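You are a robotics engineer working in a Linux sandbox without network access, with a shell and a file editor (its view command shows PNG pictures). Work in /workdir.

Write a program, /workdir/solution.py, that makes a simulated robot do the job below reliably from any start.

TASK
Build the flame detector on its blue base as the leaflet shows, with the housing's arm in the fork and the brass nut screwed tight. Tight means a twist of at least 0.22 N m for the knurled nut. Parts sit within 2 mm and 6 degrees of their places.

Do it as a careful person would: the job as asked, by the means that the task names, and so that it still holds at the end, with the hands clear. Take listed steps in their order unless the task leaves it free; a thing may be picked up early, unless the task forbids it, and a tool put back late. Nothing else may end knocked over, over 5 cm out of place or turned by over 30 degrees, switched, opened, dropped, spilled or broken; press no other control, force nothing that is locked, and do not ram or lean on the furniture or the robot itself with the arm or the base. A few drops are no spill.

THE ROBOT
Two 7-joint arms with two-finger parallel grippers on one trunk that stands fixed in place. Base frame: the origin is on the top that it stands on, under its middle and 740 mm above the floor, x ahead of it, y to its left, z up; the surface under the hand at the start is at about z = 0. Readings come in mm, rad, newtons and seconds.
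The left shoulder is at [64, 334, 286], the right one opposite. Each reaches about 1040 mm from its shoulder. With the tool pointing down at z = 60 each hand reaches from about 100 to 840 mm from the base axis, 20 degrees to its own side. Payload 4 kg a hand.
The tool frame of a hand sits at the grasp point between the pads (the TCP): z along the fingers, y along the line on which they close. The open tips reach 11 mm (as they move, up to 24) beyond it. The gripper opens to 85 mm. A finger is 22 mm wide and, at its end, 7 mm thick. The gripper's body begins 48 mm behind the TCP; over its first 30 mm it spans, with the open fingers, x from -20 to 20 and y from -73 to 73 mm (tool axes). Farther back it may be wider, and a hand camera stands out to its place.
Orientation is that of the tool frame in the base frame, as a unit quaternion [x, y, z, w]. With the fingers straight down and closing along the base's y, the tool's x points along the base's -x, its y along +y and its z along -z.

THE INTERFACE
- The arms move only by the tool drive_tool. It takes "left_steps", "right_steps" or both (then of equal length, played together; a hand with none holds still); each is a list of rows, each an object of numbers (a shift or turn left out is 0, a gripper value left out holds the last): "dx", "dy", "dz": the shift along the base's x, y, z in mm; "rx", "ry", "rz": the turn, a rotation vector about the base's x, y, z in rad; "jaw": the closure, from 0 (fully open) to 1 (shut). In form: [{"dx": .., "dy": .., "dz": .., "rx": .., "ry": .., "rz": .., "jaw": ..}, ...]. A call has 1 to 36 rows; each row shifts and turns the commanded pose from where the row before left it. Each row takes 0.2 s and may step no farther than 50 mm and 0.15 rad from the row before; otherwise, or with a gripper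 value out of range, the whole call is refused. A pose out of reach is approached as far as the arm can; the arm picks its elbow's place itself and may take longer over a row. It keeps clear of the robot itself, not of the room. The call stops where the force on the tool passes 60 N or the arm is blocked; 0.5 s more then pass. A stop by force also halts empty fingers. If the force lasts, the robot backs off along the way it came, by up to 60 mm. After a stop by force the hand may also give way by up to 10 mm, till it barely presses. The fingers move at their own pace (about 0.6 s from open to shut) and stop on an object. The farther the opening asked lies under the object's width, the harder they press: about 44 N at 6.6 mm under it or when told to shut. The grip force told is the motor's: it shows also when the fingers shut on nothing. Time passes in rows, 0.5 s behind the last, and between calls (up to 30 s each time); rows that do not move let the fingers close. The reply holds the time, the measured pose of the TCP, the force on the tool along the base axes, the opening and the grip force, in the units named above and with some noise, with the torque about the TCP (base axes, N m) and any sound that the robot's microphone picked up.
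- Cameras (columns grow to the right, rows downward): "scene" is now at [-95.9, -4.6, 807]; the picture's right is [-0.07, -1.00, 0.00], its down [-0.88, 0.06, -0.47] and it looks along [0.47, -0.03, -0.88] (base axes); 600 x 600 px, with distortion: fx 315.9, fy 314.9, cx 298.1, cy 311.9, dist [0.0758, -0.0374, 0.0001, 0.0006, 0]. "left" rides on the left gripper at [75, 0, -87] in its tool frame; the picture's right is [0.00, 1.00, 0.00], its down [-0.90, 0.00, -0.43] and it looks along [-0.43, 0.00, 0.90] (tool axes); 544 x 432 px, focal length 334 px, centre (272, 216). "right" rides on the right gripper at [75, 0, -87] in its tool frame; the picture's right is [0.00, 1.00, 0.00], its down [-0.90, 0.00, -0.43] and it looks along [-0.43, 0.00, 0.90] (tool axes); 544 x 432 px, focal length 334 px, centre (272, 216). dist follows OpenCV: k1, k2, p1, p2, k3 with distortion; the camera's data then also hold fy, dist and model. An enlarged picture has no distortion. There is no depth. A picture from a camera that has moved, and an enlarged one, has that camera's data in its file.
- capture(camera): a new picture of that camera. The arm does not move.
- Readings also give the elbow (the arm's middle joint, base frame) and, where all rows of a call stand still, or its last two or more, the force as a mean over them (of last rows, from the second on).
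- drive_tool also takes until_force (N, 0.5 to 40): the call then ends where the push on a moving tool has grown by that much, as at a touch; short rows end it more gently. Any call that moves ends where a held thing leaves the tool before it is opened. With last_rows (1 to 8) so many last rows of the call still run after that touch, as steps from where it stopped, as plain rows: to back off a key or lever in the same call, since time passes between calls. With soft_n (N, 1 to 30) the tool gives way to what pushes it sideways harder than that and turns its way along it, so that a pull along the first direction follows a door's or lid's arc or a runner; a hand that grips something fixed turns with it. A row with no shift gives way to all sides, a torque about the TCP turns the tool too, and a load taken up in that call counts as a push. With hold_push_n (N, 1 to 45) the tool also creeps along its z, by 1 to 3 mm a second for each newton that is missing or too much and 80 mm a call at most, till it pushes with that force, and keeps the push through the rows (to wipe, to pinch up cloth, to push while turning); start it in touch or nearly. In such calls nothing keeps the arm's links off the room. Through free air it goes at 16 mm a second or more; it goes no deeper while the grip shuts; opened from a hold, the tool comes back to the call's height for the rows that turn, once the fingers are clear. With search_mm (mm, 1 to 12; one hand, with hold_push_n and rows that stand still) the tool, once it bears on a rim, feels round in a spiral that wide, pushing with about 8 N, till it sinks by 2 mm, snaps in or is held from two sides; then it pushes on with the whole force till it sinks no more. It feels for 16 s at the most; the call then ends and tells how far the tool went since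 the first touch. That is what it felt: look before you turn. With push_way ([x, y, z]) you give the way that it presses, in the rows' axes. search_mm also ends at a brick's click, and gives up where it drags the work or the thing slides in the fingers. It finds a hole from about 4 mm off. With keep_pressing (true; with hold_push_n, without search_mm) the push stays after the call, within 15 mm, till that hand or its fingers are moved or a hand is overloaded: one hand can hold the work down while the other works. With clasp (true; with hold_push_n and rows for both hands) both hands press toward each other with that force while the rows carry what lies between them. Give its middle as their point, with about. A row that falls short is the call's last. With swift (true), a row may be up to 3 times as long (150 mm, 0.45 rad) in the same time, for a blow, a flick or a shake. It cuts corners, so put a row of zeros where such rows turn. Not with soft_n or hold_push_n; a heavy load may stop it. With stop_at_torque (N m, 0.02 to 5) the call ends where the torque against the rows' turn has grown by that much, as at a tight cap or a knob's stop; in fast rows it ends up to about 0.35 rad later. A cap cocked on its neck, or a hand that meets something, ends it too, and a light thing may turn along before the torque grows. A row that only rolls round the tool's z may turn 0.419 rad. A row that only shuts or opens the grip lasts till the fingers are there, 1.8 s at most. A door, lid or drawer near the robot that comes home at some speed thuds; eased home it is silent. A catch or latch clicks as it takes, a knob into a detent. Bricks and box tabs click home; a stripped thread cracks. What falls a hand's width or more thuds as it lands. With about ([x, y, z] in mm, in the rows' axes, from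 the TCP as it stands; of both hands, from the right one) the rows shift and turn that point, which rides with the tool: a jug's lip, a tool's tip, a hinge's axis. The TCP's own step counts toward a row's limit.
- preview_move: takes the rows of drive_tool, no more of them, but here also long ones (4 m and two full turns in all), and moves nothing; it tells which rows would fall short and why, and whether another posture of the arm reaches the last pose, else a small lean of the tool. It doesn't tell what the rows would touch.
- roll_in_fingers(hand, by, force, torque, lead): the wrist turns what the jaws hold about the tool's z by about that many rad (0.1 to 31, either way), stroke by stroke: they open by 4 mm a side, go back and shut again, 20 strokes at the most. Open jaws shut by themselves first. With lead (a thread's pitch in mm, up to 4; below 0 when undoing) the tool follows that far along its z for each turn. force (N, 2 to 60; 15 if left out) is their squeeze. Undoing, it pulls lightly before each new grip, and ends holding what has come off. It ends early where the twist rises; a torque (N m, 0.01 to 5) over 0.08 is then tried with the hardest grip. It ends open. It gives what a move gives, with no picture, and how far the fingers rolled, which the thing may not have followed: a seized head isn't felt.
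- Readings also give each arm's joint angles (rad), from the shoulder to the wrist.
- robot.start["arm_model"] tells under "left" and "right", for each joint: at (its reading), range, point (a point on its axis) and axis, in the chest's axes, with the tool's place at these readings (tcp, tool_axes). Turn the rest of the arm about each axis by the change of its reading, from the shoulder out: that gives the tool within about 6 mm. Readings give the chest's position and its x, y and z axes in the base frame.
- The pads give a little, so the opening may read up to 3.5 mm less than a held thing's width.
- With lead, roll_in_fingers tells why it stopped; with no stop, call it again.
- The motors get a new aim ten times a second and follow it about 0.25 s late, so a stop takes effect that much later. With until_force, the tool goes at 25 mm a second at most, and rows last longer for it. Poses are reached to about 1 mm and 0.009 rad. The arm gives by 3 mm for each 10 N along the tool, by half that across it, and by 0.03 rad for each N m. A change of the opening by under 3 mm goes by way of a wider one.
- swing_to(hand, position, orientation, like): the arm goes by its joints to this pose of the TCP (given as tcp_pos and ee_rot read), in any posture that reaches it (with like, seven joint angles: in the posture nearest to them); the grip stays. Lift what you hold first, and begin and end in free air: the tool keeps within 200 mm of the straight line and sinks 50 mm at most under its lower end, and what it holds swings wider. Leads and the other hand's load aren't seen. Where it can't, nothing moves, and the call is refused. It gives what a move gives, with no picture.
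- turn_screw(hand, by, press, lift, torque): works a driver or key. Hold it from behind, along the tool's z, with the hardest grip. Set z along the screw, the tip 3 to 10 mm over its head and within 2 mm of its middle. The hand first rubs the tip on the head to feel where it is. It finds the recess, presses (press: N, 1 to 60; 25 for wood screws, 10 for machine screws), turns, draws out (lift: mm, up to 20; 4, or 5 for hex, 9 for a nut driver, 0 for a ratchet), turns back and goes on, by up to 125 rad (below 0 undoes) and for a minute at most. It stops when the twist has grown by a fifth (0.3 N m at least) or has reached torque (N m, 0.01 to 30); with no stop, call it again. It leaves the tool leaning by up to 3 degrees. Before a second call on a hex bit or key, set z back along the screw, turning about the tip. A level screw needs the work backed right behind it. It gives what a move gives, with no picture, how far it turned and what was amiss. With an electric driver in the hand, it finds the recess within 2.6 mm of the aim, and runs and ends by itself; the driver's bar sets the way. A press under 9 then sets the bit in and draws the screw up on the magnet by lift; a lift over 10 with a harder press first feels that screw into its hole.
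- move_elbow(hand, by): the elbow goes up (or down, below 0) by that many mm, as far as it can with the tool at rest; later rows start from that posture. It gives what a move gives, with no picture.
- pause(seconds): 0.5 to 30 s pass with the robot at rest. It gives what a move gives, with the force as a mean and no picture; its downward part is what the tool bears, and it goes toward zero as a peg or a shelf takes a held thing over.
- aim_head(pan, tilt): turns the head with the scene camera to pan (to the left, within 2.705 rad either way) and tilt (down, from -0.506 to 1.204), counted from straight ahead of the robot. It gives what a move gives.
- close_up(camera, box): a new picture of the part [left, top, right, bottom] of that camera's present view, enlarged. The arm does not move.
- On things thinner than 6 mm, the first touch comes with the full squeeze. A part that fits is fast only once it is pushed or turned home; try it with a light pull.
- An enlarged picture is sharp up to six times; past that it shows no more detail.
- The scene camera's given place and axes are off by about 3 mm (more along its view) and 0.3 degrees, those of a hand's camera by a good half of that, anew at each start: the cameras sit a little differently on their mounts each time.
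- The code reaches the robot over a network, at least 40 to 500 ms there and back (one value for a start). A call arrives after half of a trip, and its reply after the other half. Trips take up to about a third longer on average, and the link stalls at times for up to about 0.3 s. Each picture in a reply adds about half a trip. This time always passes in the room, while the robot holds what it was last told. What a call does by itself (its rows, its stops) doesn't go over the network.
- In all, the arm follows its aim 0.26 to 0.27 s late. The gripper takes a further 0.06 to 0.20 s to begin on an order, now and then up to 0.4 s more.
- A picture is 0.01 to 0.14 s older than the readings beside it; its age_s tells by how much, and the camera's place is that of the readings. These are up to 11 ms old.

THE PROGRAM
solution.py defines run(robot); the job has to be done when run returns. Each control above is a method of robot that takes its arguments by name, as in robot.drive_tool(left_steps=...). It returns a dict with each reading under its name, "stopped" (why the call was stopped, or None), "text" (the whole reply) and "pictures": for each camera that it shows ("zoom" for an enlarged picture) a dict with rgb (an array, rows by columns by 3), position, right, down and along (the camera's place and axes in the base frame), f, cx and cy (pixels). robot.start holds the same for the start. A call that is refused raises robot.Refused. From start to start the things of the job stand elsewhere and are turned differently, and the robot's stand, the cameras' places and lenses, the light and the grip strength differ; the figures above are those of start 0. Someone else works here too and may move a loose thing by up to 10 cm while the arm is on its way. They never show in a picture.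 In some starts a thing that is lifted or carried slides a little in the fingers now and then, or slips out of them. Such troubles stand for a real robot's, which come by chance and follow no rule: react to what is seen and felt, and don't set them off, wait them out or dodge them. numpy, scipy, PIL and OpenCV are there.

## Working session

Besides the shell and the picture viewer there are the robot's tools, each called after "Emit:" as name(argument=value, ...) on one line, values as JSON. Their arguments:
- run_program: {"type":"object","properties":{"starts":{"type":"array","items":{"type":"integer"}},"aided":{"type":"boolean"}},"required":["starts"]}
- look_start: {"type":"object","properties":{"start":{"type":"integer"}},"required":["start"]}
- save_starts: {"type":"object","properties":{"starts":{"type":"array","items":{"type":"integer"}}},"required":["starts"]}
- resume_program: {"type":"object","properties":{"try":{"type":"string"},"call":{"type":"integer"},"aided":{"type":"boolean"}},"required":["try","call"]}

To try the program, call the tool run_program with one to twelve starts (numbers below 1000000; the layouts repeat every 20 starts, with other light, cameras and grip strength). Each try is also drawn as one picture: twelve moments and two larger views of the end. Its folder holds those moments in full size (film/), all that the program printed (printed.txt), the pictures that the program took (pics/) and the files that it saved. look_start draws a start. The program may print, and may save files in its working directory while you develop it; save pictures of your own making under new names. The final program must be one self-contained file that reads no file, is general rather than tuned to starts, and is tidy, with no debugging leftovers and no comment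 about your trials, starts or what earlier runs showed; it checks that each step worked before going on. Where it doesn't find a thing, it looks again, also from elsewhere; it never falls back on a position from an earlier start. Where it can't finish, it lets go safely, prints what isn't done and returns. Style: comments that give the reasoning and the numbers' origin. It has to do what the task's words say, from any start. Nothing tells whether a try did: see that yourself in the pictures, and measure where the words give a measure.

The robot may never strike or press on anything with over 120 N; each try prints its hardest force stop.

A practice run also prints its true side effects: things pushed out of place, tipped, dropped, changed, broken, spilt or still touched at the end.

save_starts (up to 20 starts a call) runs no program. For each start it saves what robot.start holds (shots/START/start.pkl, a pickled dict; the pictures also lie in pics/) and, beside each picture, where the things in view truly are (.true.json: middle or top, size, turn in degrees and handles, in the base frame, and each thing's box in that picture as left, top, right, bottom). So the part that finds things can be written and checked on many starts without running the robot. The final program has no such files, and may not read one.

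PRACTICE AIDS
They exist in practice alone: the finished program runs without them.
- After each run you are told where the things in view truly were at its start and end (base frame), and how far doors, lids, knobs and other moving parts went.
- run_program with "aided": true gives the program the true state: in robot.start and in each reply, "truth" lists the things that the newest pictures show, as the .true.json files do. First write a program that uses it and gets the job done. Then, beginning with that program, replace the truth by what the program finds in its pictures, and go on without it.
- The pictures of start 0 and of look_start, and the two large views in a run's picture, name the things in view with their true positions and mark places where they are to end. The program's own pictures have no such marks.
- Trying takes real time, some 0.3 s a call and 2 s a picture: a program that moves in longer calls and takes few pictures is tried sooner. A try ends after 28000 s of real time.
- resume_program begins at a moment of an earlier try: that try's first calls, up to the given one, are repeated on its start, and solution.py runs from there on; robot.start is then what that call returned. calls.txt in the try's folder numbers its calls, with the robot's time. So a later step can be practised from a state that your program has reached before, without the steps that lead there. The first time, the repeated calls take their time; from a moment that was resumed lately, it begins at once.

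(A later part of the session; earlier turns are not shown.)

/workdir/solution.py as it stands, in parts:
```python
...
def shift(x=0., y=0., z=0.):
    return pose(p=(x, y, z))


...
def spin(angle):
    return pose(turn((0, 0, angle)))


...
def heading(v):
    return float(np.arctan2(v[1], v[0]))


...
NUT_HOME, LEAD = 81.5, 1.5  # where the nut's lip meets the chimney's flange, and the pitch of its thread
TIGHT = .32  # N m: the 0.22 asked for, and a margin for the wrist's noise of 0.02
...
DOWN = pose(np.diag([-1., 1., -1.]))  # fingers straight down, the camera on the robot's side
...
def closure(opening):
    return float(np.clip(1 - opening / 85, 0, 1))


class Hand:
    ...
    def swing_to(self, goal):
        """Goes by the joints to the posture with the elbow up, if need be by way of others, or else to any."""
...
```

View /tmp/after.png

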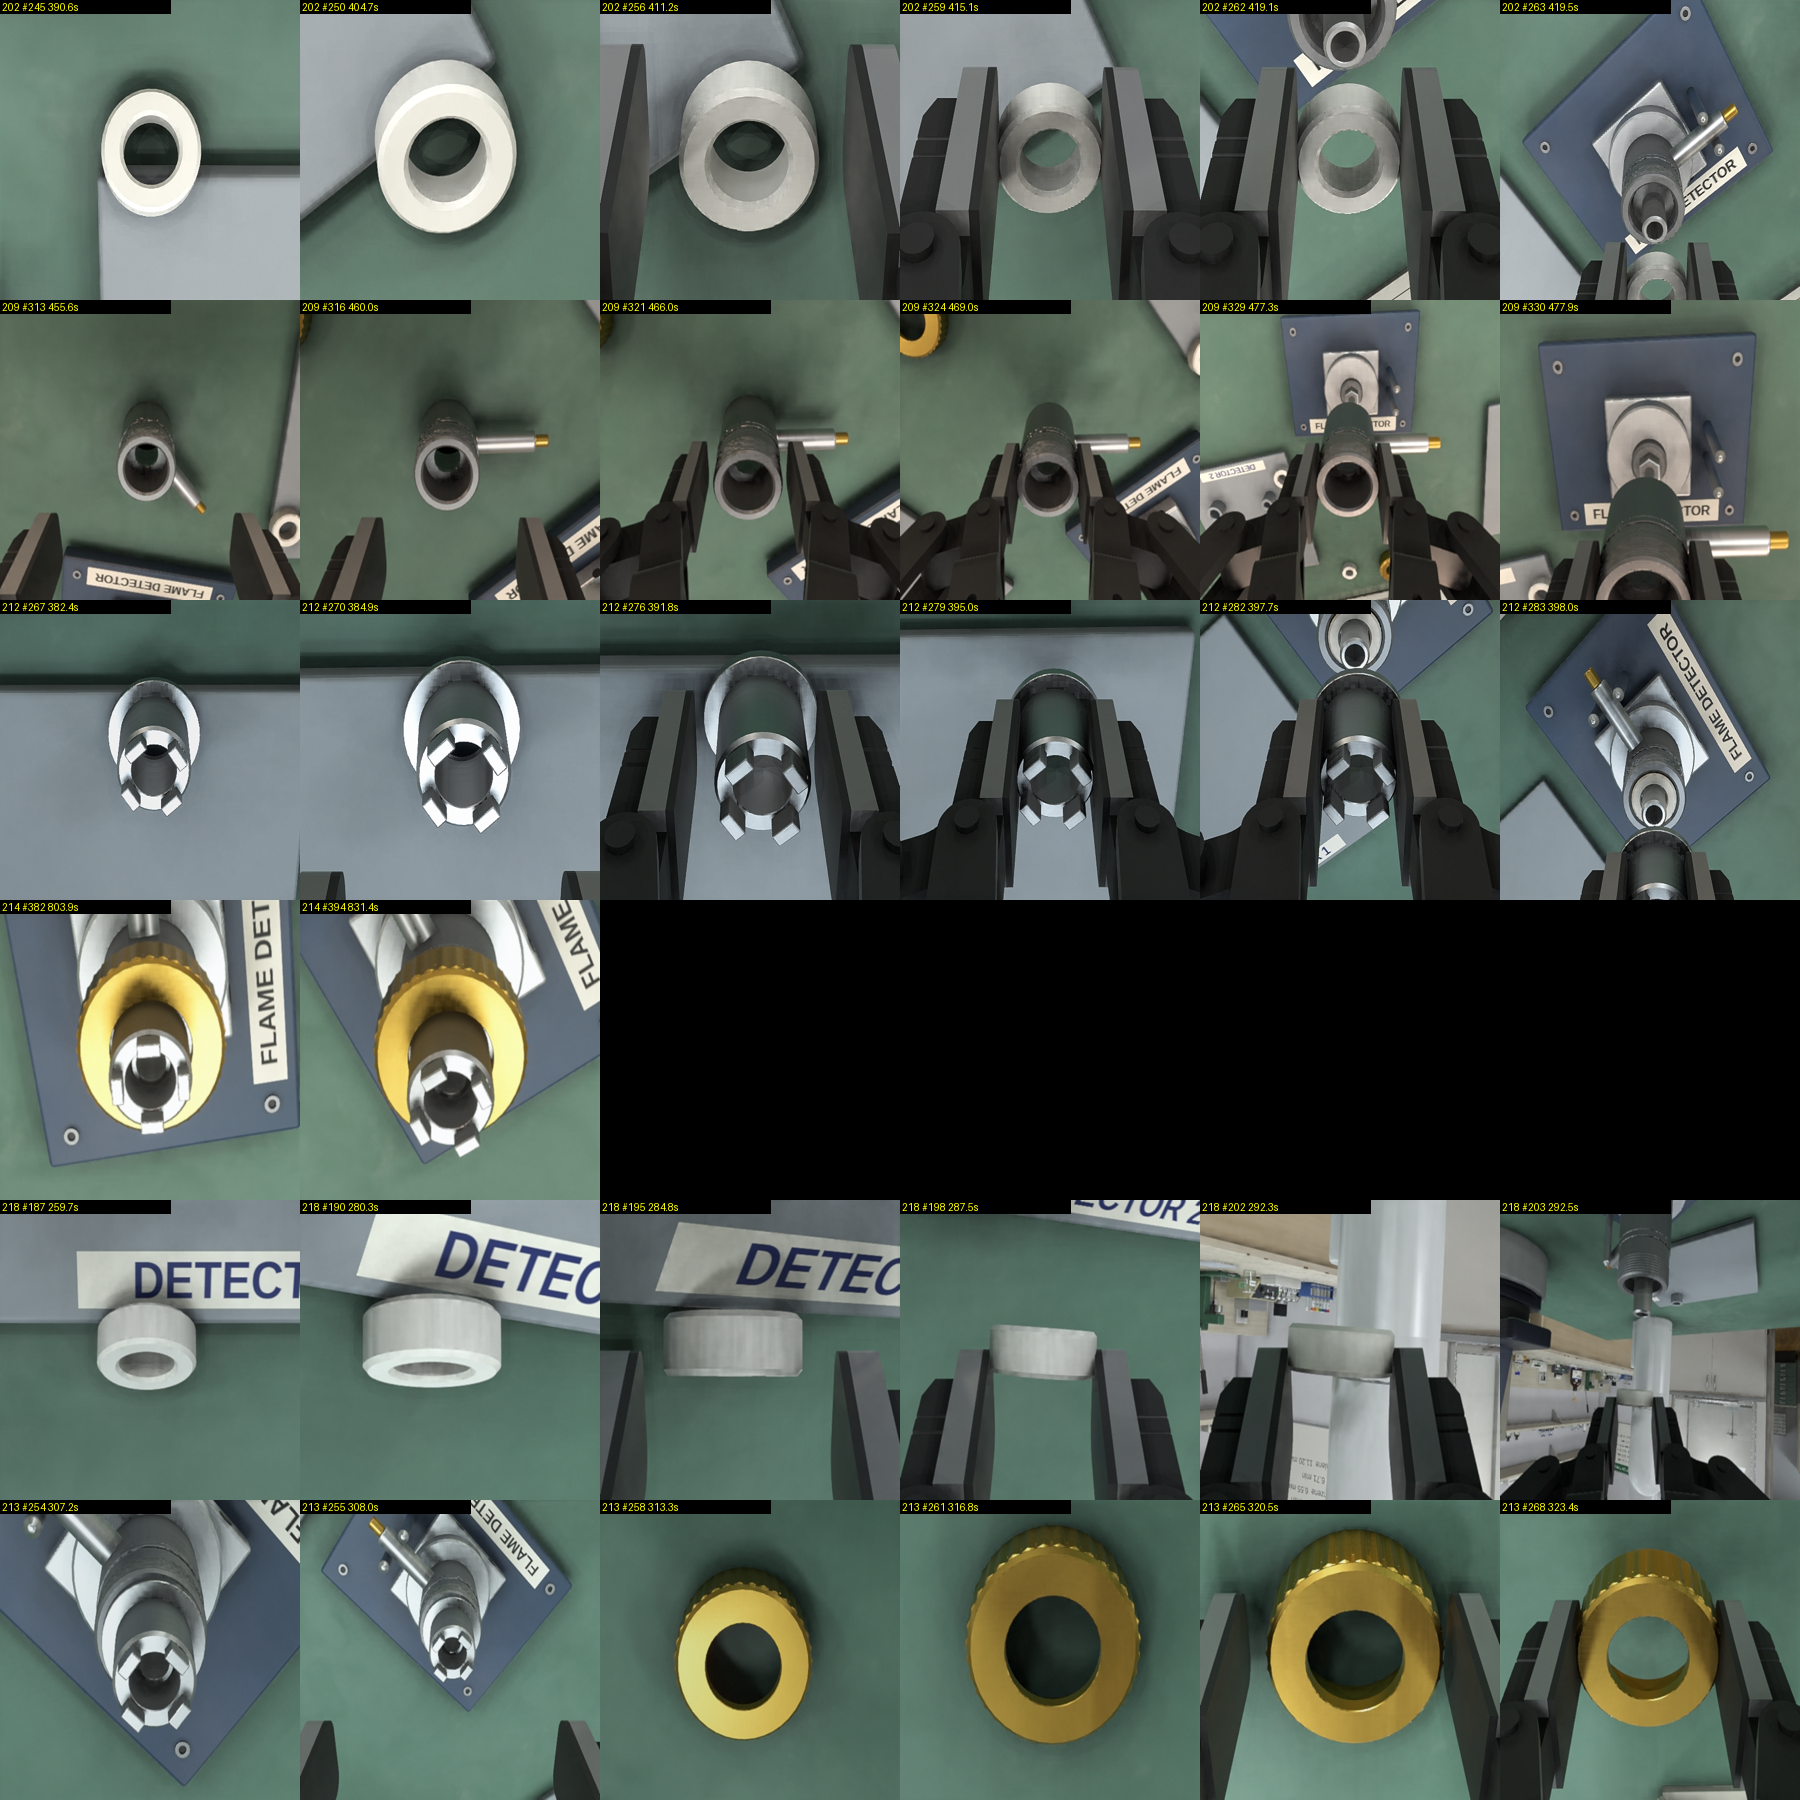

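```bash
cd /workdir && wc -l runs/037_start204/solution.py && diff runs/037_start204/solution.py final_036.py | head -80; echo ---; cat runs/037_start204/printed.txt | cut -c1-400 | head -40; echo ---; tail -12 runs/037_start204/calls.txt; echo ---; tail -12 runs/036_start204/calls.txt; grep -n "^TIGHT\|^LEAD\|^NUT_HOME" solution.py
```

```text
1949 runs/037_start204/solution.py
1925,1949d1924
< 
< def run(robot):
<     def drive(*rows): return robot.drive_tool(right_steps=list(rows))
<     def nut():
<         r = robot.capture(camera='scene'); t = [t for t in r['truth'] if 'nut' in t['name']]
<         if not t: r = robot.capture(camera='right'); t = [t for t in r['truth'] if 'nut' in t['name']]
<         return t and (t[0]['yaw'], t[0]['centre'][2])
<     print('before', nut())
<     P = shift(282.5, -96.3, 260) @ spin(np.pi) @ DOWN
<     robot.swing_to(hand='right', position=P[:3, 3].tolist(), orientation=Rotation.from_matrix(P[:3, :3]).as_quat().tolist())
<     r = drive({'jaw': closure(60)}, *[{'dz': -15}] * 9, {}, {})
<     e = np.array([282.5, -96.3, 107]) - r['right_tcp_pos']
<     r = drive(*[dict(dx=e[0] / 4, dy=e[1] / 4, dz=e[2] / 4)] * 4, {}, {})
<     zero = np.mean([robot.pause(seconds=1)['right_ft_torque'][2] for _ in range(4)])
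<     r = drive({'jaw': 1})
<     print('gripped', r['right_tcp_pos'], r['right_opening'], r['right_gripper_force'], 'zero', round(zero, 3), nut())
<     for way, limit in ((-1, .42), (1, .5)):
<         out = []
<         for k in range(22):
<             drive({'rz': way * .006}, {})
<             tz = np.mean([robot.pause(seconds=.5)['right_ft_torque'][2] for _ in range(3)]) - zero
<             n = nut(); out.append('%.2f:%s' % (tz, n and n[0]))
<             if -way * tz > limit: break
<         print('tighten' if way < 0 else 'undo', ' '.join(out))
<     drive({'jaw': 0}); drive(*[{'dz': 30}] * 4)
---
before (137.0, 89.0)
gripped [282.8, -96.2, 107.3] 40.6 32.5 zero -0.015 (137.0, 89.0)
tighten 0.00:137.0 0.02:137.0 0.03:136.0 0.01:136.0 0.18:136.0 0.22:136.0 0.23:136.0 0.38:135.0 0.38:135.0 0.27:134.0 0.39:134.0 0.42:134.0
undo 0.14:134.0 0.14:134.0 0.02:134.0 0.02:134.0 0.04:134.0 0.04:135.0 0.02:134.0 0.00:135.0 -0.01:135.0 0.06:135.0 -0.01:136.0 -0.00:136.0 0.03:136.0 0.02:137.0 -0.06:137.0 -0.07:138.0 -0.03:138.0 -0.05:138.0 -0.08:138.0 -0.12:138.0 -0.09:139.0 -0.16:139.0
---
499 599.8 s drive_tool
500 600.9 s pause
501 602.0 s pause
502 603.1 s pause
503 603.1 s capture
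504 604.2 s drive_tool
505 605.3 s pause
506 606.3 s pause
507 607.4 s pause
508 607.5 s capture
509 609.0 s drive_tool
510 610.4 s drive_tool
---
317 432.1 s preview_move
318 432.3 s preview_move
319 432.4 s preview_move
320 432.5 s preview_move
321 432.7 s preview_move
322 432.8 s preview_move
323 432.9 s preview_move
324 433.1 s preview_move
325 433.2 s preview_move
326 433.3 s preview_move
327 435.5 s drive_tool
328 439.6 s swing_to
269:NUT_HOME, LEAD = 81.5, 1.5  # where the nut's lip meets the chimney's flange, and the pitch of its thread
270:TIGHT = .32  # N m: the 0.22 asked for, and a margin for the wrist's noise of 0.02
```

```bash
cd /workdir && cp final_036.py /tmp/measure.py && cat >> /tmp/measure.py <<'E'


def run(robot):
    def yaws():
        out = {}
        for cam in ('scene', 'right'):
            for t in robot.capture(camera=cam)['truth']:
                out.setdefault(t['name'], t)
        return out
    seen = yaws()
    print({k: (v.get('centre'), v.get('yaw')) for k, v in seen.items()})
    key = next(k for k in seen if 'nut' in k)
    x, y, z = seen[key]['centre']
    def brief():
        s = yaws()
        return [(k[:12], v.get('yaw')) for k, v in s.items() if any(w in k for w in ('nut', 'housing', 'base'))]
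    if robot.start['t'] < 700:
        hand = min(('left', 'right'), key=lambda h: np.linalg.norm(np.array(robot.start[h + '_tcp_pos']) - (x, y, z)))
        for _ in range(6):
            r = robot.roll_in_fingers(hand=hand, by=31, force=15, torque=TIGHT, lead=LEAD)
            print(hand, r['fingers rolled'], r['stopped'], brief())
        return
    def drive(*rows): return robot.drive_tool(right_steps=list(rows))
    P = shift(x, y, 260) @ spin(np.pi) @ DOWN
    robot.swing_to(hand='right', position=P[:3, 3].tolist(), orientation=Rotation.from_matrix(P[:3, :3]).as_quat().tolist())
    r = drive({'jaw': closure(60)}, *[{'dz': -15}] * 9, {}, {})
    e = np.array([x, y, 107]) - r['right_tcp_pos']
    r = drive(*[dict(dx=e[0] / 4, dy=e[1] / 4, dz=e[2] / 4)] * 4, {}, {})
    zero = np.mean([robot.pause(seconds=1)['right_ft_torque'][2] for _ in range(4)])
    r = drive({'jaw': 1})
    print('gripped', r['right_tcp_pos'], r['right_opening'], r['right_gripper_force'], 'zero', round(zero, 3), brief())
    for k in range(22):
        drive({'rz': -.006}, {})
        tz = np.mean([robot.pause(seconds=.5)['right_ft_torque'][2] for _ in range(3)]) - zero
        print('%.2f' % tz, brief())
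        if tz > .35: break
    drive({'jaw': 0}); drive(*[{'dz': 30}] * 4)
E
cp /tmp/measure.py solution.py
```

```text
(no output)
```

Emit:
resume_program(try="038_start214", call=398, aided=true)

```text
start 214: the program ran to its end; ended at 1031 s after 146 calls; force stops 0; side effects: none; picture: runs/039_start214/film.png
truly, at the start (base frame, mm): detector base middle [355.0, -75.0, 33.0], turned -14.0 degrees; collector housing middle [278.0, 155.0, 33.0], turned -90.0 degrees; insulator ring middle [152.0, -123.0, 4.0], turned -33.0 degrees; collector tube middle [417.0, -305.0, 18.0], turned -153.0 degrees; insulator ring middle [201.0, -228.0, 4.0], turned 137.0 degrees; castle chimney middle [262.0, 56.0, 15.0], turned -33.0 degrees; knurled nut middle [415.0, 92.0, 11.0], turned -44.0 degrees; flame detector leaflet middle [562.0, -41.0, 133.0], turned -89.0 degrees; detector metal parts board middle [310.0, 150.0, 4.0], turned -90.0 degrees; purple glove carton middle [580.0, -435.0, 35.0], turned -96.0 degrees; detector small parts board middle [310.0, -250.0, 11.0], turned -90.0 degrees; green wipes box middle [580.0, 335.0, 40.0], turned -82.0 degrees
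truly, at the end (base frame, mm): detector base middle [355.0, -75.0, 33.0], turned -14.0 degrees; collector housing middle [375.0, -80.0, 65.0], turned -17.0 degrees; collector tube middle [355.0, -74.0, 86.0], turned -170.0 degrees; castle chimney middle [355.0, -74.0, 104.0], turned -20.0 degrees; knurled nut middle [355.0, -74.0, 89.0], turned -83.0 degrees; flame detector leaflet middle [562.0, -41.0, 133.0], turned -89.0 degrees; detector small parts board middle [310.0, -250.0, 11.0], turned -90.0 degrees; detector metal parts board middle [310.0, 150.0, 4.0], turned -90.0 degrees; centrifuge stop key middle [451.0, 754.0, 166.0], slid to -0.0 (shut 0.0, open 2.0); centrifuge start key middle [451.0, 794.0, 166.0], slid to -0.0 (shut 0.0, open 2.0); green wipes box middle [580.0, 335.0, 40.0], turned -82.0 degrees
truly, parts that move: centrifuge stop key slides from 0 (shut) to 2 (open) mm: -0 at the start, -0 to -0 on the way, -0 at the end; centrifuge start key slides from 0 (shut) to 2 (open) mm: -0 at the start, -0 to -0 on the way, -0 at the end
{'detector base': ([355.0, -75.0, 33.0], -14.0), 'collector housing': ([376.0, -80.0, 65.0], -13.0), 'collector tube': ([355.0, -75.0, 86.0], -167.0), 'castle chimney': ([356.0, -75.0, 104.0], -16.0), 'knurled nut': ([356.0, -75.0, 89.0], -79.0), 'centrifuge stop key': ([451.0, 754.0, 166.0], None), 'centrifuge start key': ([451.0, 794.0, 166.0], None), 'detector small parts board': ([310.0, -250.0, 11.0], -90.0), 'purple glove carton': ([580.0, -435.0, 35.0], -96.0), 'green wipes box': ([580.0, 335.0, 40.0], -82.0)}
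gripped [354.4, -74.5, 108.6] 41.2 19.6 zero -0.002 [('detector bas', -14.0), ('collector ho', -13.0), ('knurled nut', -79.0)]
-0.01 [('detector bas', -14.0), ('collector ho', -13.0), ('knurled nut', -79.0)]
-0.01 [('detector bas', -14.0), ('collector ho', -13.0), ('knurled nut', -79.0)]
-0.01 [('detector bas', -14.0), ('collector ho', -14.0), ('knurled nut', -79.0)]
-0.02 [('detector bas', -14.0), ('collector ho', -14.0), ('knurled nut', -79.0)]
-0.02 [('detector bas', -14.0), ('collector ho', -14.0), ('knurled nut', -79.0)]
-0.02 [('detector bas', -14.0), ('collector ho', -14.0), ('knurled nut', -79.0)]
0.01 [('detector bas', -14.0), ('collector ho', -14.0), ('knurled nut', -79.0)]
-0.03 [('detector bas', -14.0), ('collector ho', -14.0), ('knurled nut', -79.0)]
-0.05 [('detector bas', -14.0), ('collector ho', -14.0), ('knurled nut', -79.0)]
-0.01 [('detector bas', -14.0), ('collector ho', -14.0), ('knurled nut', -80.0)]
-0.01 [('detector bas', -14.0), ('collector ho', -14.0), ('knurled nut', -80.0)]
0.01 [('detector bas', -14.0), ('collector ho', -14.0), ('knurled nut', -80.0)]
0.03 [('detector bas', -14.0), ('collector ho', -15.0), ('knurled nut', -80.0)]
0.02 [('detector bas', -14.0), ('collector ho', -15.0), ('knurled nut', -81.0)]
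0.04 [('detector bas', -14.0), ('collector ho', -16.0), ('knurled nut', -81.0)]
0.01 [('detector bas', -14.0), ('collector ho', -16.0), ('knurled nut', -81.0)]
-0.01 [('detector bas', -14.0), ('collector ho', -16.0), ('knurled nut', -82.0)]
0.08 [('detector bas', -14.0), ('collector ho', -17.0), ('knurled nut', -82.0)]
0.07 [('detector bas', -14.0), ('collector ho', -17.0), ('knurled nut', -82.0)]
0.14 [('detector bas', -14.0), ('collector ho', -17.0), ('knurled nut', -82.0)]
0.20 [('detector bas', -14.0), ('collector ho', -17.0), ('knurled nut', -82.0)]
0.16 [('detector bas', -14.0), ('collector ho', -17.0), ('knurled nut', -83.0)]
```

```bash
cd /workdir && sed -i 's/for k in range(22):/for k in range(50):/' /tmp/measure.py && cp /tmp/measure.py solution.py && grep -n "range(50)" solution.py
```

```text
1956:    for k in range(50):
```

Emit:
resume_program(try="038_start214", call=398, aided=true)

```text
start 214: the program ran to its end; ended at 1238 s after 314 calls; force stops 0; side effects: none; picture: runs/040_start214/film.png
truly, at the start (base frame, mm): detector base middle [355.0, -75.0, 33.0], turned -14.0 degrees; collector housing middle [278.0, 155.0, 33.0], turned -90.0 degrees; insulator ring middle [152.0, -123.0, 4.0], turned -33.0 degrees; collector tube middle [417.0, -305.0, 18.0], turned -153.0 degrees; insulator ring middle [201.0, -228.0, 4.0], turned 137.0 degrees; castle chimney middle [262.0, 56.0, 15.0], turned -33.0 degrees; knurled nut middle [415.0, 92.0, 11.0], turned -44.0 degrees; flame detector leaflet middle [562.0, -41.0, 133.0], turned -89.0 degrees; detector metal parts board middle [310.0, 150.0, 4.0], turned -90.0 degrees; purple glove carton middle [580.0, -435.0, 35.0], turned -96.0 degrees; detector small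 parts board middle [310.0, -250.0, 11.0], turned -90.0 degrees; green wipes box middle [580.0, 335.0, 40.0], turned -82.0 degrees
truly, at the end (base frame, mm): detector base middle [355.0, -75.0, 33.0], turned -15.0 degrees; collector housing middle [375.0, -80.0, 65.0], turned -17.0 degrees; collector tube middle [355.0, -74.0, 86.0], turned -171.0 degrees; castle chimney middle [355.0, -74.0, 104.0], turned -20.0 degrees; knurled nut middle [355.0, -74.0, 89.0], turned -91.0 degrees; flame detector leaflet middle [562.0, -41.0, 133.0], turned -89.0 degrees; detector small parts board middle [310.0, -250.0, 11.0], turned -90.0 degrees; detector metal parts board middle [310.0, 150.0, 4.0], turned -90.0 degrees; centrifuge stop key middle [451.0, 754.0, 166.0], slid to -0.0 (shut 0.0, open 2.0); centrifuge start key middle [451.0, 794.0, 166.0], slid to -0.0 (shut 0.0, open 2.0); green wipes box middle [580.0, 335.0, 40.0], turned -82.0 degrees
truly, parts that move: centrifuge stop key slides from 0 (shut) to 2 (open) mm: -0 at the start, -0 to -0 on the way, -0 at the end; centrifuge start key slides from 0 (shut) to 2 (open) mm: -0 at the start, -0 to -0 on the way, -0 at the end
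urled nut', -82.0)]
0.17 [('detector bas', -14.0), ('collector ho', -17.0), ('knurled nut', -82.0)]
0.19 [('detector bas', -14.0), ('collector ho', -17.0), ('knurled nut', -82.0)]
0.19 [('detector bas', -14.0), ('collector ho', -17.0), ('knurled nut', -83.0)]
0.20 [('detector bas', -14.0), ('collector ho', -17.0), ('knurled nut', -83.0)]
0.20 [('detector bas', -14.0), ('collector ho', -17.0), ('knurled nut', -83.0)]
0.18 [('detector bas', -14.0), ('collector ho', -17.0), ('knurled nut', -83.0)]
0.21 [('detector bas', -14.0), ('collector ho', -17.0), ('knurled nut', -84.0)]
0.19 [('detector bas', -14.0), ('collector ho', -17.0), ('knurled nut', -84.0)]
0.19 [('detector bas', -14.0), ('collector ho', -17.0), ('knurled nut', -84.0)]
0.19 [('detector bas', -14.0), ('collector ho', -17.0), ('knurled nut', -84.0)]
0.20 [('detector bas', -14.0), ('collector ho', -17.0), ('knurled nut', -85.0)]
0.20 [('detector bas', -14.0), ('collector ho', -17.0), ('knurled nut', -85.0)]
0.26 [('detector bas', -14.0), ('collector ho', -17.0), ('knurled nut', -85.0)]
0.23 [('detector bas', -14.0), ('collector ho', -17.0), ('knurled nut', -86.0)]
0.22 [('detector bas', -14.0), ('collector ho', -17.0), ('knurled nut', -86.0)]
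0.24 [('detector bas', -14.0), ('collector ho', -17.0), ('knurled nut', -86.0)]
0.24 [('detector bas', -14.0), ('collector ho', -17.0), ('knurled nut', -86.0)]
0.22 [('detector bas', -14.0), ('collector ho', -17.0), ('knurled nut', -87.0)]
0.26 [('detector bas', -14.0), ('collector ho', -17.0), ('knurled nut', -87.0)]
0.24 [('detector bas', -14.0), ('collector ho', -17.0), ('knurled nut', -87.0)]
0.21 [('detector bas', -14.0), ('collector ho', -17.0), ('knurled nut', -88.0)]
0.28 [('detector bas', -14.0), ('collector ho', -17.0), ('knurled nut', -88.0)]
0.22 [('detector bas', -15.0), ('collector ho', -17.0), ('knurled nut', -88.0)]
0.25 [('detector bas', -15.0), ('collector ho', -17.0), ('knurled nut', -88.0)]
0.26 [('detector bas', -15.0), ('collector ho', -17.0), ('knurled nut', -89.0)]
0.22 [('detector bas', -15.0), ('collector ho', -17.0), ('knurled nut', -89.0)]
0.25 [('detector bas', -15.0), ('collector ho', -17.0), ('knurled nut', -89.0)]
0.23 [('detector bas', -15.0), ('collector ho', -17.0), ('knurled nut', -90.0)]
0.30 [('detector bas', -15.0), ('collector ho', -17.0), ('knurled nut', -90.0)]
0.21 [('detector bas', -15.0), ('collector ho', -17.0), ('knurled nut', -90.0)]
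0.29 [('detector bas', -15.0), ('collector ho', -17.0), ('knurled nut', -91.0)]
```

Emit:
resume_program(try="038_start214", call=349, aided=true)

```text
start 214: the program ran to its end; ended at 767 s after 20 calls; force stops 0; side effects: none; picture: runs/041_start214/film.png
truly, at the start (base frame, mm): detector base middle [355.0, -75.0, 33.0], turned -14.0 degrees; collector housing middle [278.0, 155.0, 33.0], turned -90.0 degrees; insulator ring middle [152.0, -123.0, 4.0], turned -33.0 degrees; collector tube middle [417.0, -305.0, 18.0], turned -153.0 degrees; insulator ring middle [201.0, -228.0, 4.0], turned 137.0 degrees; castle chimney middle [262.0, 56.0, 15.0], turned -33.0 degrees; knurled nut middle [415.0, 92.0, 11.0], turned -44.0 degrees; flame detector leaflet middle [562.0, -41.0, 133.0], turned -89.0 degrees; detector metal parts board middle [310.0, 150.0, 4.0], turned -90.0 degrees; purple glove carton middle [580.0, -435.0, 35.0], turned -96.0 degrees; detector small parts board middle [310.0, -250.0, 11.0], turned -90.0 degrees; green wipes box middle [580.0, 335.0, 40.0], turned -82.0 degrees
truly, at the end (base frame, mm): detector base middle [355.0, -75.0, 33.0], turned -14.0 degrees; collector housing middle [376.0, -80.0, 65.0], turned -14.0 degrees; collector tube middle [356.0, -75.0, 86.0], turned -168.0 degrees; castle chimney middle [356.0, -75.0, 104.0], turned -17.0 degrees; knurled nut middle [356.0, -75.0, 89.0], turned -78.0 degrees; flame detector leaflet middle [562.0, -41.0, 133.0], turned -89.0 degrees; detector small parts board middle [310.0, -250.0, 11.0], turned -90.0 degrees; detector metal parts board middle [310.0, 150.0, 4.0], turned -90.0 degrees; centrifuge stop key middle [451.0, 754.0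, 166.0], slid to -0.0 (shut 0.0, open 2.0); centrifuge start key middle [451.0, 794.0, 166.0], slid to -0.0 (shut 0.0, open 2.0); purple glove carton middle [580.0, -435.0, 35.0], turned -96.0 degrees; green wipes box middle [580.0, 335.0, 40.0], turned -82.0 degrees
truly, parts that move: centrifuge stop key slides from 0 (shut) to 2 (open) mm: -0 at the start, -0 to -0 on the way, -0 at the end; centrifuge start key slides from 0 (shut) to 2 (open) mm: -0 at the start, -0 to -0 on the way, -0 at the end
{'detector base': ([355.0, -75.0, 33.0], -14.0), 'collector housing': ([374.0, -80.0, 65.0], -14.0), 'collector tube': ([355.0, -76.0, 86.0], -166.0), 'castle chimney': ([355.0, -75.0, 104.0], -14.0), 'knurled nut': ([354.0, -75.0, 93.0], -59.0), 'flame detector leaflet': ([562.0, -41.0, 133.0], -89.0), 'detector small parts board': ([310.0, -250.0, 11.0], -90.0), 'detector metal parts board': ([310.0, 150.0, 4.0], -90.0), 'centrifuge stop key': ([451.0, 754.0, 166.0], None), 'centrifuge start key': ([451.0, 794.0, 166.0], None), 'purple glove carton': ([580.0, -435.0, 35.0], -96.0), 'green wipes box': ([580.0, 335.0, 40.0], -82.0)}
right 17.977 None [('detector bas', -14.0), ('collector ho', -16.0), ('knurled nut', -9.0)]
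right 1.745 the twist at the wrist rose to the torque asked for [('detector bas', -14.0), ('collector ho', -13.0), ('knurled nut', -77.0)]
right 0.192 the twist at the wrist rose to the torque asked for [('detector bas', -14.0), ('collector ho', -13.0), ('knurled nut', -77.0)]
right 0.384 the twist at the wrist rose to the torque asked for [('detector bas', -14.0), ('collector ho', -15.0), ('knurled nut', -79.0)]
right 0.14 the twist at the wrist rose to the torque asked for [('detector bas', -14.0), ('collector ho', -13.0), ('knurled nut', -77.0)]
right 0.192 the twist at the wrist rose to the torque asked for [('detector bas', -14.0), ('collector ho', -14.0), ('knurled nut', -78.0)]
```

```bash
cd /workdir && cp final_036.py solution.py && cmp solution.py runs/038_start219/solution.py && echo restored
```

```text
restored
```

```bash
cd /workdir && sed -n 338,545p solution.py && cat mk.sh && ls src && grep -n "TIGHT" src/* && ls -ld --time-style=full-iso runs/035* runs/036_start200 runs/036_start209 runs/037* runs/038_start210 runs/038_start219 runs/039* runs/04* final_036.py | awk '{print $7,$9}' && head -22 solution.py
```

```text
class Trouble(Exception):
    """A step did not work out; the message says what was seen or felt."""


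def closure(opening):
    return float(np.clip(1 - opening / 85, 0, 1))


class Hand:
    """One arm with its gripper and camera."""

    def __init__(self, robot, name, state):
        self.robot, self.name, self.state = robot, name, state
        self.side = 1 if name == 'left' else -1
        model = robot.start['arm_model'][name]
        chest = pose(np.array(robot.start['chest axes']).T, robot.start['chest position'])
        self.zero, self.limits = np.array(model['at']), np.array(model['range'])
        self.points, self.axes = apply(chest, model['point']), unit(np.array(model['axis']) @ chest[:3, :3].T)
        self.tool = chest @ pose(np.array(model['tool_axes']).T, model['tcp'])
        self.aim = self.pose  # rows add to the commanded pose, which the arm follows to about 1 mm
        self.mount = inv(self.pose) @ camera_pose(robot.start['pictures'][name])
        self.fix = None  # the camera's true pose in its given frame, once that has been measured
        self.load = None  # what the fingers hold, as a match in the tool frame
        self.parked = False
        self.balks = 0  # how often in a row it has found no way to a goal
        self.way_back = []  # from the end of its last journey to the middle of that

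    def reading(self, what):
        return self.state[f'{self.name}_{what}']

    @property
    def pose(self):
        return pose(Rotation.from_quat(self.reading('ee_rot')).as_matrix(), self.reading('tcp_pos'))

    @property
    def opening(self):
        return self.reading('opening')

    @property
    def holding(self):
        return self.load is not None and self.reading('gripper_force') > 5 and self.opening > 3

    @property
    def flipped(self):
        """Whether the shoulder or wrist has passed through straight and now bends backward, near its joints' ends."""
        q = self.reading('joint angles')
        return q[1] < 0 and abs(q[2]) > 1 or q[5] < 0 and abs(q[4]) > 2  # as a rule, q[2] and q[4] are near 0

    def call(self, control, **arguments):
        try:
            reply = getattr(self.robot, control)(**arguments)
        except self.robot.Refused as refusal:
            raise Trouble(f'{control} was refused: {refusal}') from None
        self.state.update(reply)
        if reply['stopped'] or control != 'drive_tool' or 'out of reach' in reply['text']:
            self.aim = self.pose
        return reply

    # -- kinematics

    def forward(self, q):
        T, points, axes = np.eye(4), [], []
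        for p, a, by in zip(self.points, self.axes, q - self.zero):
            points.append(apply(T, p))
            axes.append(T[:3, :3] @ a)
            R = turn(a * by)
            T = T @ pose(R, p - R @ p)
        return T @ self.tool, np.array(points), np.array(axes)

    def posture(self, goal):
        """Joint angles for the goal with the elbow straight up, or None if that nears a joint's end."""
        wrist = apply(goal, WRIST) - self.points[1]
        bearing = heading(wrist)
        q = np.array([-self.side * bearing, .3, 0, 1.8, 0, 1., -self.side * wrap(heading(goal[:3, 0]) - bearing)])
        free = [0, 1, 3, 4, 5, 6]
        for _ in range(30):
            T, points, axes = self.forward(q)
            error = np.r_[goal[:3, 3] - T[:3, 3], 300 * rotvec(goal @ inv(T))]
            if np.abs(error).max() < 1:
                q = wrap(q)
                margin = np.minimum(q - self.limits[:, 0], self.limits[:, 1] - q)
                return q if (margin > (.2, .2, .2, .03, .2, .1, .3)).all() else None
            J = np.r_[np.cross(axes, T[:3, 3] - points).T, 300 * axes.T][:, free]
            step = np.linalg.solve(J.T @ J + 100 * np.eye(6), J.T @ error)
            q[free] += step * min(1, .5 / np.abs(step).max())
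        return None

    def roll_to(self, goal):
        """The tool's roll about its own z on the way to goal, round the side that the last joint allows."""
        start = self.aim
        leant = swing(start[:3, 2], goal[:3, 2]) @ start[:3, :3]
        roll = heading((leant.T @ goal[:3, :3])[:, 0])
        q0, q1 = np.array(self.reading('joint angles')), self.posture(goal)
        if self.flipped or q1 is None or abs(q1[6] - q0[6]) < 1.5:
            return roll
        way = [self.forward(q0 + (q1 - q0) * s)[0] for s in np.linspace(0, 1, 13)]
        by_joints = sum(rotvec(inv(a) @ b)[2] for a, b in zip(way, way[1:]))
        return by_joints + wrap(roll - by_joints)

    # -- moving

    def path(self, goal, step=40., start=None, roll=None):
        """Poses on the straight way to goal, one for each row; it rolls the short way round unless told otherwise."""
        start = self.aim if start is None else start
        lean = rotvec(swing(start[:3, 2], goal[:3, 2]))
        if roll is None:
            roll = heading(((turn(lean) @ start[:3, :3]).T @ goal[:3, :3])[:, 0])
        way = goal[:3, 3] - start[:3, 3]
        count = int(max(np.linalg.norm(way) / step, np.hypot(np.linalg.norm(lean), roll) / .14)) + 1
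        return [pose(turn(lean * s) @ start[:3, :3] @ turn((0, 0, roll * s)), start[:3, 3] + way * s)
                for s in np.arange(1, count + 1) / count]

    def rows(self, path):
        return [dict(zip(('dx', 'dy', 'dz', 'rx', 'ry', 'rz'), np.r_[b[:3, 3] - a[:3, 3], rotvec(b @ inv(a))].tolist()))
                for a, b in zip([self.aim, *path], path)]

    def can_follow(self, path):
        """Asks the robot, which also knows its own body and the other arm."""
        every = len(path) // 36 + 1
        rows = self.rows(path[(len(path) - 1) % every::every])
        return not rows or 'fall short' not in self.robot.preview_move(**{f'{self.name}_steps': rows})['text']

    def follow(self, path, opening=None, **options):
        """Drives along the path; tells why it was stopped, if it was."""
        for first in range(0, len(path), 36):
            rows = self.rows(path[first:first + 36])
            if opening is not None:
                rows[0]['jaw'] = closure(opening)
            self.aim = path[first:first + 36][-1]
            reply = self.call('drive_tool', **{f'{self.name}_steps': rows}, **options)
            if reply['stopped']:
                return reply['stopped']
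        return None

    def go(self, path, opening=None):
        """Drives along a path on which nothing should stop it."""
        if stop := self.follow(path, opening):
            raise Trouble(f'the {self.name} arm was {stop}')

    def journey(self, path, opening=None):
        """Goes a long way in stretches, as the arm may let its elbow sink till the forearm sweeps the table."""
        for first in range(0, len(path), 10):
            self.go(path[first:first + 10], opening)
            if self.reading('elbow')[2] < 380:  # raised, it is at 400 to 700 all over the table
                self.call('move_elbow', hand=self.name, by=200)

    def move(self, goal, step=40., opening=None):
        self.go(self.path(goal, step), opening)

    def settle(self, goal, across=.5, along=1.):
        """Moves to goal and corrects till it is that near, sideways and in height.

        The joints stick and then jump by about 1 mm, so a move ends up to 2.5 mm off and a full correction overshoots.
        """
        for attempt in range(9):
            error = self.pose[:3, 3] - goal[:3, 3]
            if attempt or np.abs(self.aim - goal).max() < 1e-6:
                slack = 1 + attempt / 8
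                if (np.hypot(*error[:2]) < across * slack and abs(error[2]) < along * slack
                        and np.linalg.norm(rotvec(self.pose @ inv(goal))) < max(.012, .01 * across)):
                    return
                self.aim = pose(self.pose[:3, :3], goal[:3, 3] + .75 * error)
            self.move(goal, 25)
        if np.linalg.norm(error) > across + 2.5:
            raise Trouble(f'the {self.name} arm stays {np.linalg.norm(error):.0f} mm short of a pose')

    def feel(self, goal, force, step=2.):
        """Moves to goal in short rows; tells whether a touch of that many newtons stopped it."""
        return bool(self.follow(self.path(goal, step), until_force=force))

    def feel_round(self):
        """Presses down and searches in a spiral, 3 mm wide as that is about the worst error of a measured place."""
        self.call('drive_tool', **{f'{self.name}_steps': [{}]}, hold_push_n=18, search_mm=3, push_way=[0, 0, -1])
        self.aim = self.pose

    def jaws(self, opening):
        self.call('drive_tool', **{f'{self.name}_steps': [{'jaw': closure(opening)}]})

    def fingers(self):
        """The fingers as placed solids, for what they hide from the camera."""
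        return [(block(*box.T.ravel()), self.pose) for box in hand_boxes(self.opening)[:6]]

    def look(self, point, half):
        """A close-up that reaches half (mm) to each side of the point."""
        fix = np.eye(4) if self.fix is None else self.fix
        picture = self.robot.start['pictures'][self.name]
        size = np.array(picture['rgb'].shape[1::-1])
        q = apply(inv(self.pose @ self.mount @ fix), point)
        reach = np.minimum(picture['f'] * half / max(q[2], 30) * size / size.min(), size / 2)
        middle = np.clip((picture['cx'], picture['cy']) + picture['f'] * q[:2] / max(q[2], 30), reach, size - reach)
        reply = self.robot.close_up(camera=self.name, box=np.r_[middle - reach, middle + reach].tolist())
        return view_of(reply['pictures']['zoom'], fix)

    def swing_to(self, goal):
        """Goes by the joints to the posture with the elbow up, if need be by way of others, or else to any."""
        def go(T, **posture):
            self.call('swing_to', hand=self.name, position=T[:3, 3].tolist(),
                      orientation=Rotation.from_matrix(T[:3, :3]).as_quat().tolist(), **posture)

        farther = shift(100, 0, 100) @ goal  # there the joints have more room to turn over
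        for vias in [], [goal], [farther], [farther @ spin(2)], [farther @ spin(-2)]:
            with suppress(Trouble):
                for T in vias:
                    go(T)
                return go(goal, like=self.posture(goal).tolist())
        return go(goal)


#!/bin/sh
# mk.sh [tail files]: builds solution.py from src/ (and development tails)
cd /workdir; cat src/p*.py "$@" > solution.py; python3 -c "import ast;ast.parse(open('solution.py').read())"
p1_shapes.py
p2_models.py
p3_hand.py
p4_vision.py
p5_survey.py
p6_plan.py
p7_job.py
src/p2_models.py:72:TIGHT = .32  # N m: the 0.22 asked for, and a margin for the wrist's noise of 0.02
src/p7_job.py:516:            reply = hand.call('roll_in_fingers', hand=hand.name, by=31, force=15, torque=TIGHT, lead=LEAD)
07:12:31.109589893 final_036.py
06:41:46.599983753 runs/035_start127
07:03:08.056023375 runs/036_start200
07:12:01.040039854 runs/036_start209
07:39:42.960091238 runs/037_start204
07:58:25.608125949 runs/038_start210
08:02:52.156134191 runs/038_start219
08:46:20.556214840 runs/039_start214
09:08:01.136255052 runs/040_start214
09:26:53.884290075 runs/041_start214
"""Builds the flame detector: jet, housing, ring, tube, ring, chimney and nut, in the leaflet's order.

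Every part is found by matching the edges of a 3D model to the pictures: roughly in a survey by the
head camera, then exactly with a hand camera. The steel parts mirror the mat, so edges are used
rather than colour. Lengths are in mm, angles in rad, and poses are 4 x 4 matrices.
"""
import itertools
from collections import namedtuple
from contextlib import suppress
from functools import cached_property, lru_cache

import cv2
import numpy as np
from numpy.lib.stride_tricks import sliding_window_view
from scipy.spatial import cKDTree
from scipy.spatial.transform import Rotation

UP = np.array([0., 0., 1.])


# ---------------------------------------------------------------- poses
```

```bash
cd /workdir && cp final_036.py /tmp/measure.py && cat >> /tmp/measure.py <<'E'


def run(robot):
    x, y = 355.5, -75
    def drive(*rows): return robot.drive_tool(right_steps=list(rows))
    def twist(n): return np.array([robot.pause(seconds=.5)['right_ft_torque'][2] for _ in range(n)])
    P = shift(x, y, 260) @ spin(np.pi) @ DOWN
    robot.swing_to(hand='right', position=P[:3, 3].tolist(), orientation=Rotation.from_matrix(P[:3, :3]).as_quat().tolist())
    r = drive({'jaw': closure(60)}, *[{'dz': -15}] * 9, {}, {})
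    e = np.array([x, y, 107]) - r['right_tcp_pos']
    r = drive(*[dict(dx=e[0] / 4, dy=e[1] / 4, dz=e[2] / 4)] * 4, {}, {})
    z = twist(8); zero = z.mean()
    print('zero', z)
    r = drive({'jaw': 1})
    for k in range(22):
        r = drive({'rz': -.02})
        t = twist(2).mean() - zero
        print(k, 'now %.2f rest %.2f' % (r['right_ft_torque'][2] - zero, t), r['right_ft_force'], r['right_gripper_force'])
        if t > .33: break
    print('hold', np.round((twist(18) - zero).reshape(-1, 3).mean(1), 2))
    drive({'jaw': 0}); drive(*[{'dz': 30}] * 4)
E
cp /tmp/measure.py solution.py
```

```text
(no output)
```

Emit:
resume_program(try="038_start214", call=398)

```text
start 214: the program ran to its end; ended at 929 s after 56 calls; force stops 0; side effects: none; picture: runs/042_start214/film.png
truly, at the start (base frame, mm): detector base middle [355.0, -75.0, 33.0], turned -14.0 degrees; collector housing middle [278.0, 155.0, 33.0], turned -90.0 degrees; insulator ring middle [152.0, -123.0, 4.0], turned -33.0 degrees; collector tube middle [417.0, -305.0, 18.0], turned -153.0 degrees; insulator ring middle [201.0, -228.0, 4.0], turned 137.0 degrees; castle chimney middle [262.0, 56.0, 15.0], turned -33.0 degrees; knurled nut middle [415.0, 92.0, 11.0], turned -44.0 degrees; flame detector leaflet middle [562.0, -41.0, 133.0], turned -89.0 degrees; detector metal parts board middle [310.0, 150.0, 4.0], turned -90.0 degrees; purple glove carton middle [580.0, -435.0, 35.0], turned -96.0 degrees; detector small parts board middle [310.0, -250.0, 11.0], turned -90.0 degrees; green wipes box middle [580.0, 335.0, 40.0], turned -82.0 degrees
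truly, at the end (base frame, mm): detector base middle [355.0, -75.0, 33.0], turned -14.0 degrees; collector housing middle [375.0, -80.0, 65.0], turned -17.0 degrees; collector tube middle [355.0, -74.0, 86.0], turned -170.0 degrees; castle chimney middle [355.0, -74.0, 104.0], turned -20.0 degrees; knurled nut middle [355.0, -74.0, 89.0], turned -83.0 degrees; flame detector leaflet middle [562.0, -41.0, 133.0], turned -89.0 degrees; detector small parts board middle [310.0, -250.0, 11.0], turned -90.0 degrees; detector metal parts board middle [310.0, 150.0, 4.0], turned -90.0 degrees; centrifuge stop key middle [451.0, 754.0, 166.0], slid to -0.0 (shut 0.0, open 2.0); centrifuge start key middle [451.0, 794.0, 166.0], slid to -0.0 (shut 0.0, open 2.0); green wipes box middle [580.0, 335.0, 40.0], turned -82.0 degrees
truly, parts that move: centrifuge stop key slides from 0 (shut) to 2 (open) mm: -0 at the start, -0 to -0 on the way, -0 at the end; centrifuge start key slides from 0 (shut) to 2 (open) mm: -0 at the start, -0 to -0 on the way, -0 at the end
zero [ 0.01  0.    0.03 -0.01  0.   -0.01  0.03  0.01]
0 now -0.04 rest -0.05 [0.0, -1.4, -0.6] 19.8
1 now -0.03 rest -0.03 [1.5, -1.5, 2.0] 19.7
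2 now 0.02 rest -0.02 [1.2, -2.7, 1.0] 19.4
3 now -0.01 rest -0.00 [0.2, -1.6, 2.3] 19.5
4 now 0.04 rest 0.02 [-0.2, -1.6, 3.6] 19.8
5 now 0.21 rest 0.18 [0.2, -1.5, 3.3] 19.7
6 now 0.28 rest 0.27 [1.7, -1.9, 2.7] 19.4
7 now 0.45 rest 0.34 [0.2, -2.5, 3.5] 20.5
hold [0.18 0.16 0.12 0.1  0.11 0.1 ]
```

```bash
cd /workdir && cp final_036.py solution.py && cat runs/042_start214/printed.txt; sed -n 495,532p src/p7_job.py; sed -n 68,76p src/p2_models.py
```

```text
zero [ 0.01  0.    0.03 -0.01  0.   -0.01  0.03  0.01]
0 now -0.04 rest -0.05 [0.0, -1.4, -0.6] 19.8
1 now -0.03 rest -0.03 [1.5, -1.5, 2.0] 19.7
2 now 0.02 rest -0.02 [1.2, -2.7, 1.0] 19.4
3 now -0.01 rest -0.00 [0.2, -1.6, 2.3] 19.5
4 now 0.04 rest 0.02 [-0.2, -1.6, 3.6] 19.8
5 now 0.21 rest 0.18 [0.2, -1.5, 3.3] 19.7
6 now 0.28 rest 0.27 [1.7, -1.9, 2.7] 19.4
7 now 0.45 rest 0.34 [0.2, -2.5, 3.5] 20.5
hold [0.18 0.16 0.12 0.1  0.11 0.1 ]
                hand.feel_round()
            if not hand.holding:
                raise Trouble(f'the {part.name} left the fingers')
            if deep_enough():
                self.let_go(hand)
                return True
            hand.move(shift(z=top + 14 - (hand.pose @ hand.load.pose)[2, 3]) @ hand.pose, 6)
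        raise Trouble(f'the {part.name} does not go in')

    def screw(self, step, nut):
        """Runs the nut down its thread and tightens it; gives the nut as it is seen afterwards."""
        hand = next(h for h in self.hands if not h.parked)
        height = min(nut.pose[2, 3], step.seat)
        grip = self.easiest(hand, [shift(*nut.pose[:2, 3], height) @ spin(a) @ grips(NUT)[0][1] for a in around(12)])
        self.travel(hand, grip @ shift(z=-40), opening=56)
        hand.settle(grip @ shift(z=-18), 1)
        if hand.feel(grip, 5, 4):
            raise Trouble('the fingers touched something on their way to the nut')
        hand.settle(grip)
        tight = False
        for _ in range(6):  # it is tight once the twist rises with hardly any turn
            reply = hand.call('roll_in_fingers', hand=hand.name, by=31, force=15, torque=TIGHT, lead=LEAD)
            height -= LEAD * reply['fingers rolled'] / (2 * np.pi)
            if tight := 'torque asked' in (reply['stopped'] or '') and abs(reply['fingers rolled']) < .3:
                break
        if tight and height > NUT_HOME + 3:  # tight too early, so it is cocked: it is undone for the next try
            hand.call('roll_in_fingers', hand=hand.name, by=-12, force=30, lead=-LEAD)
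            tight = False
        self.let_go(hand)
        nut = self.inspect(hand, step, NUT_HOME)
        if not (tight and nut and nut.pose[2, 3] < NUT_HOME + 2.5):
            raise Trouble('the nut is not screwed home')
        return nut

    def build(self, step):
        """One try at the step: it ends with the part in place, or moved to where it can be gripped better."""
        thing = self.find_strayed(step) if self.strayed else None
        self.strayed = thing is not None and thing.share > .6  # a doubtful match is gone for only once
         Step(TUBE, HOUSING, 68.3, 81, 77.5), Step(RING, TUBE, 82.1, 104.3, 97), Step(CHIMNEY, TUBE, 90.1, 104.3, 98),
         Step(NUT, CHIMNEY, 86, 107.5, 94)]
RIM = 90.  # the top of the housing
NUT_HOME, LEAD = 81.5, 1.5  # where the nut's lip meets the chimney's flange, and the pitch of its thread
TIGHT = .32  # N m: the 0.22 asked for, and a margin for the wrist's noise of 0.02

# What else stands on the table; each has its front toward -y.
BOARD_TOP = 8.
SLAB = [block(-75, 75, -85, 85, 0, BOARD_TOP), block(-45.4, 45.4, -81.7, -70.5, BOARD_TOP, 8.15)]
```

```bash
cd /workdir && cp final_036.py /tmp/measure.py && cat >> /tmp/measure.py <<'E'


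def run(robot):
    x, y = 355.5, -75
    def drive(*rows): return robot.drive_tool(right_steps=list(rows))
    def twist(n): return np.array([robot.pause(seconds=.5)['right_ft_torque'][2] for _ in range(n)])
    def true():
        return [(t['name'][-7:], t.get('yaw')) for t in robot.capture(camera='right')['truth'] if any(w in t['name'] for w in ('nut', 'housing', 'base'))]
    def yaw(r): return np.degrees(heading(Rotation.from_quat(r['right_ee_rot']).as_matrix()[:, 0]))
    P = shift(x, y, 260) @ spin(np.pi) @ DOWN
    robot.swing_to(hand='right', position=P[:3, 3].tolist(), orientation=Rotation.from_matrix(P[:3, :3]).as_quat().tolist())
    r = drive({'jaw': closure(60)}, *[{'dz': -15}] * 9, {}, {})
    e = np.array([x, y, 107]) - r['right_tcp_pos']
    r = drive(*[dict(dx=e[0] / 4, dy=e[1] / 4, dz=e[2] / 4)] * 4, {}, {})
    zero = twist(4).mean()
    r = drive({'jaw': 1}); y0 = yaw(r)
    for way, count in ((1, 20), (-1, 44)):
        for k in range(count):
            r = drive({'rz': way * .03})
            t = r['right_ft_torque'][2] - zero
            print('%+d %2d hand %6.1f twist %5.2f' % (way, k, (yaw(r) - y0 + 180) % 360 - 180, t), r.get('sound') or '', true() if k % 4 == 3 else '')
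            if abs(t) > .8: break
    print(true())
    drive({'jaw': 0}); drive(*[{'dz': 30}] * 4)
E
cp /tmp/measure.py solution.py
```

```text
(no output)
```

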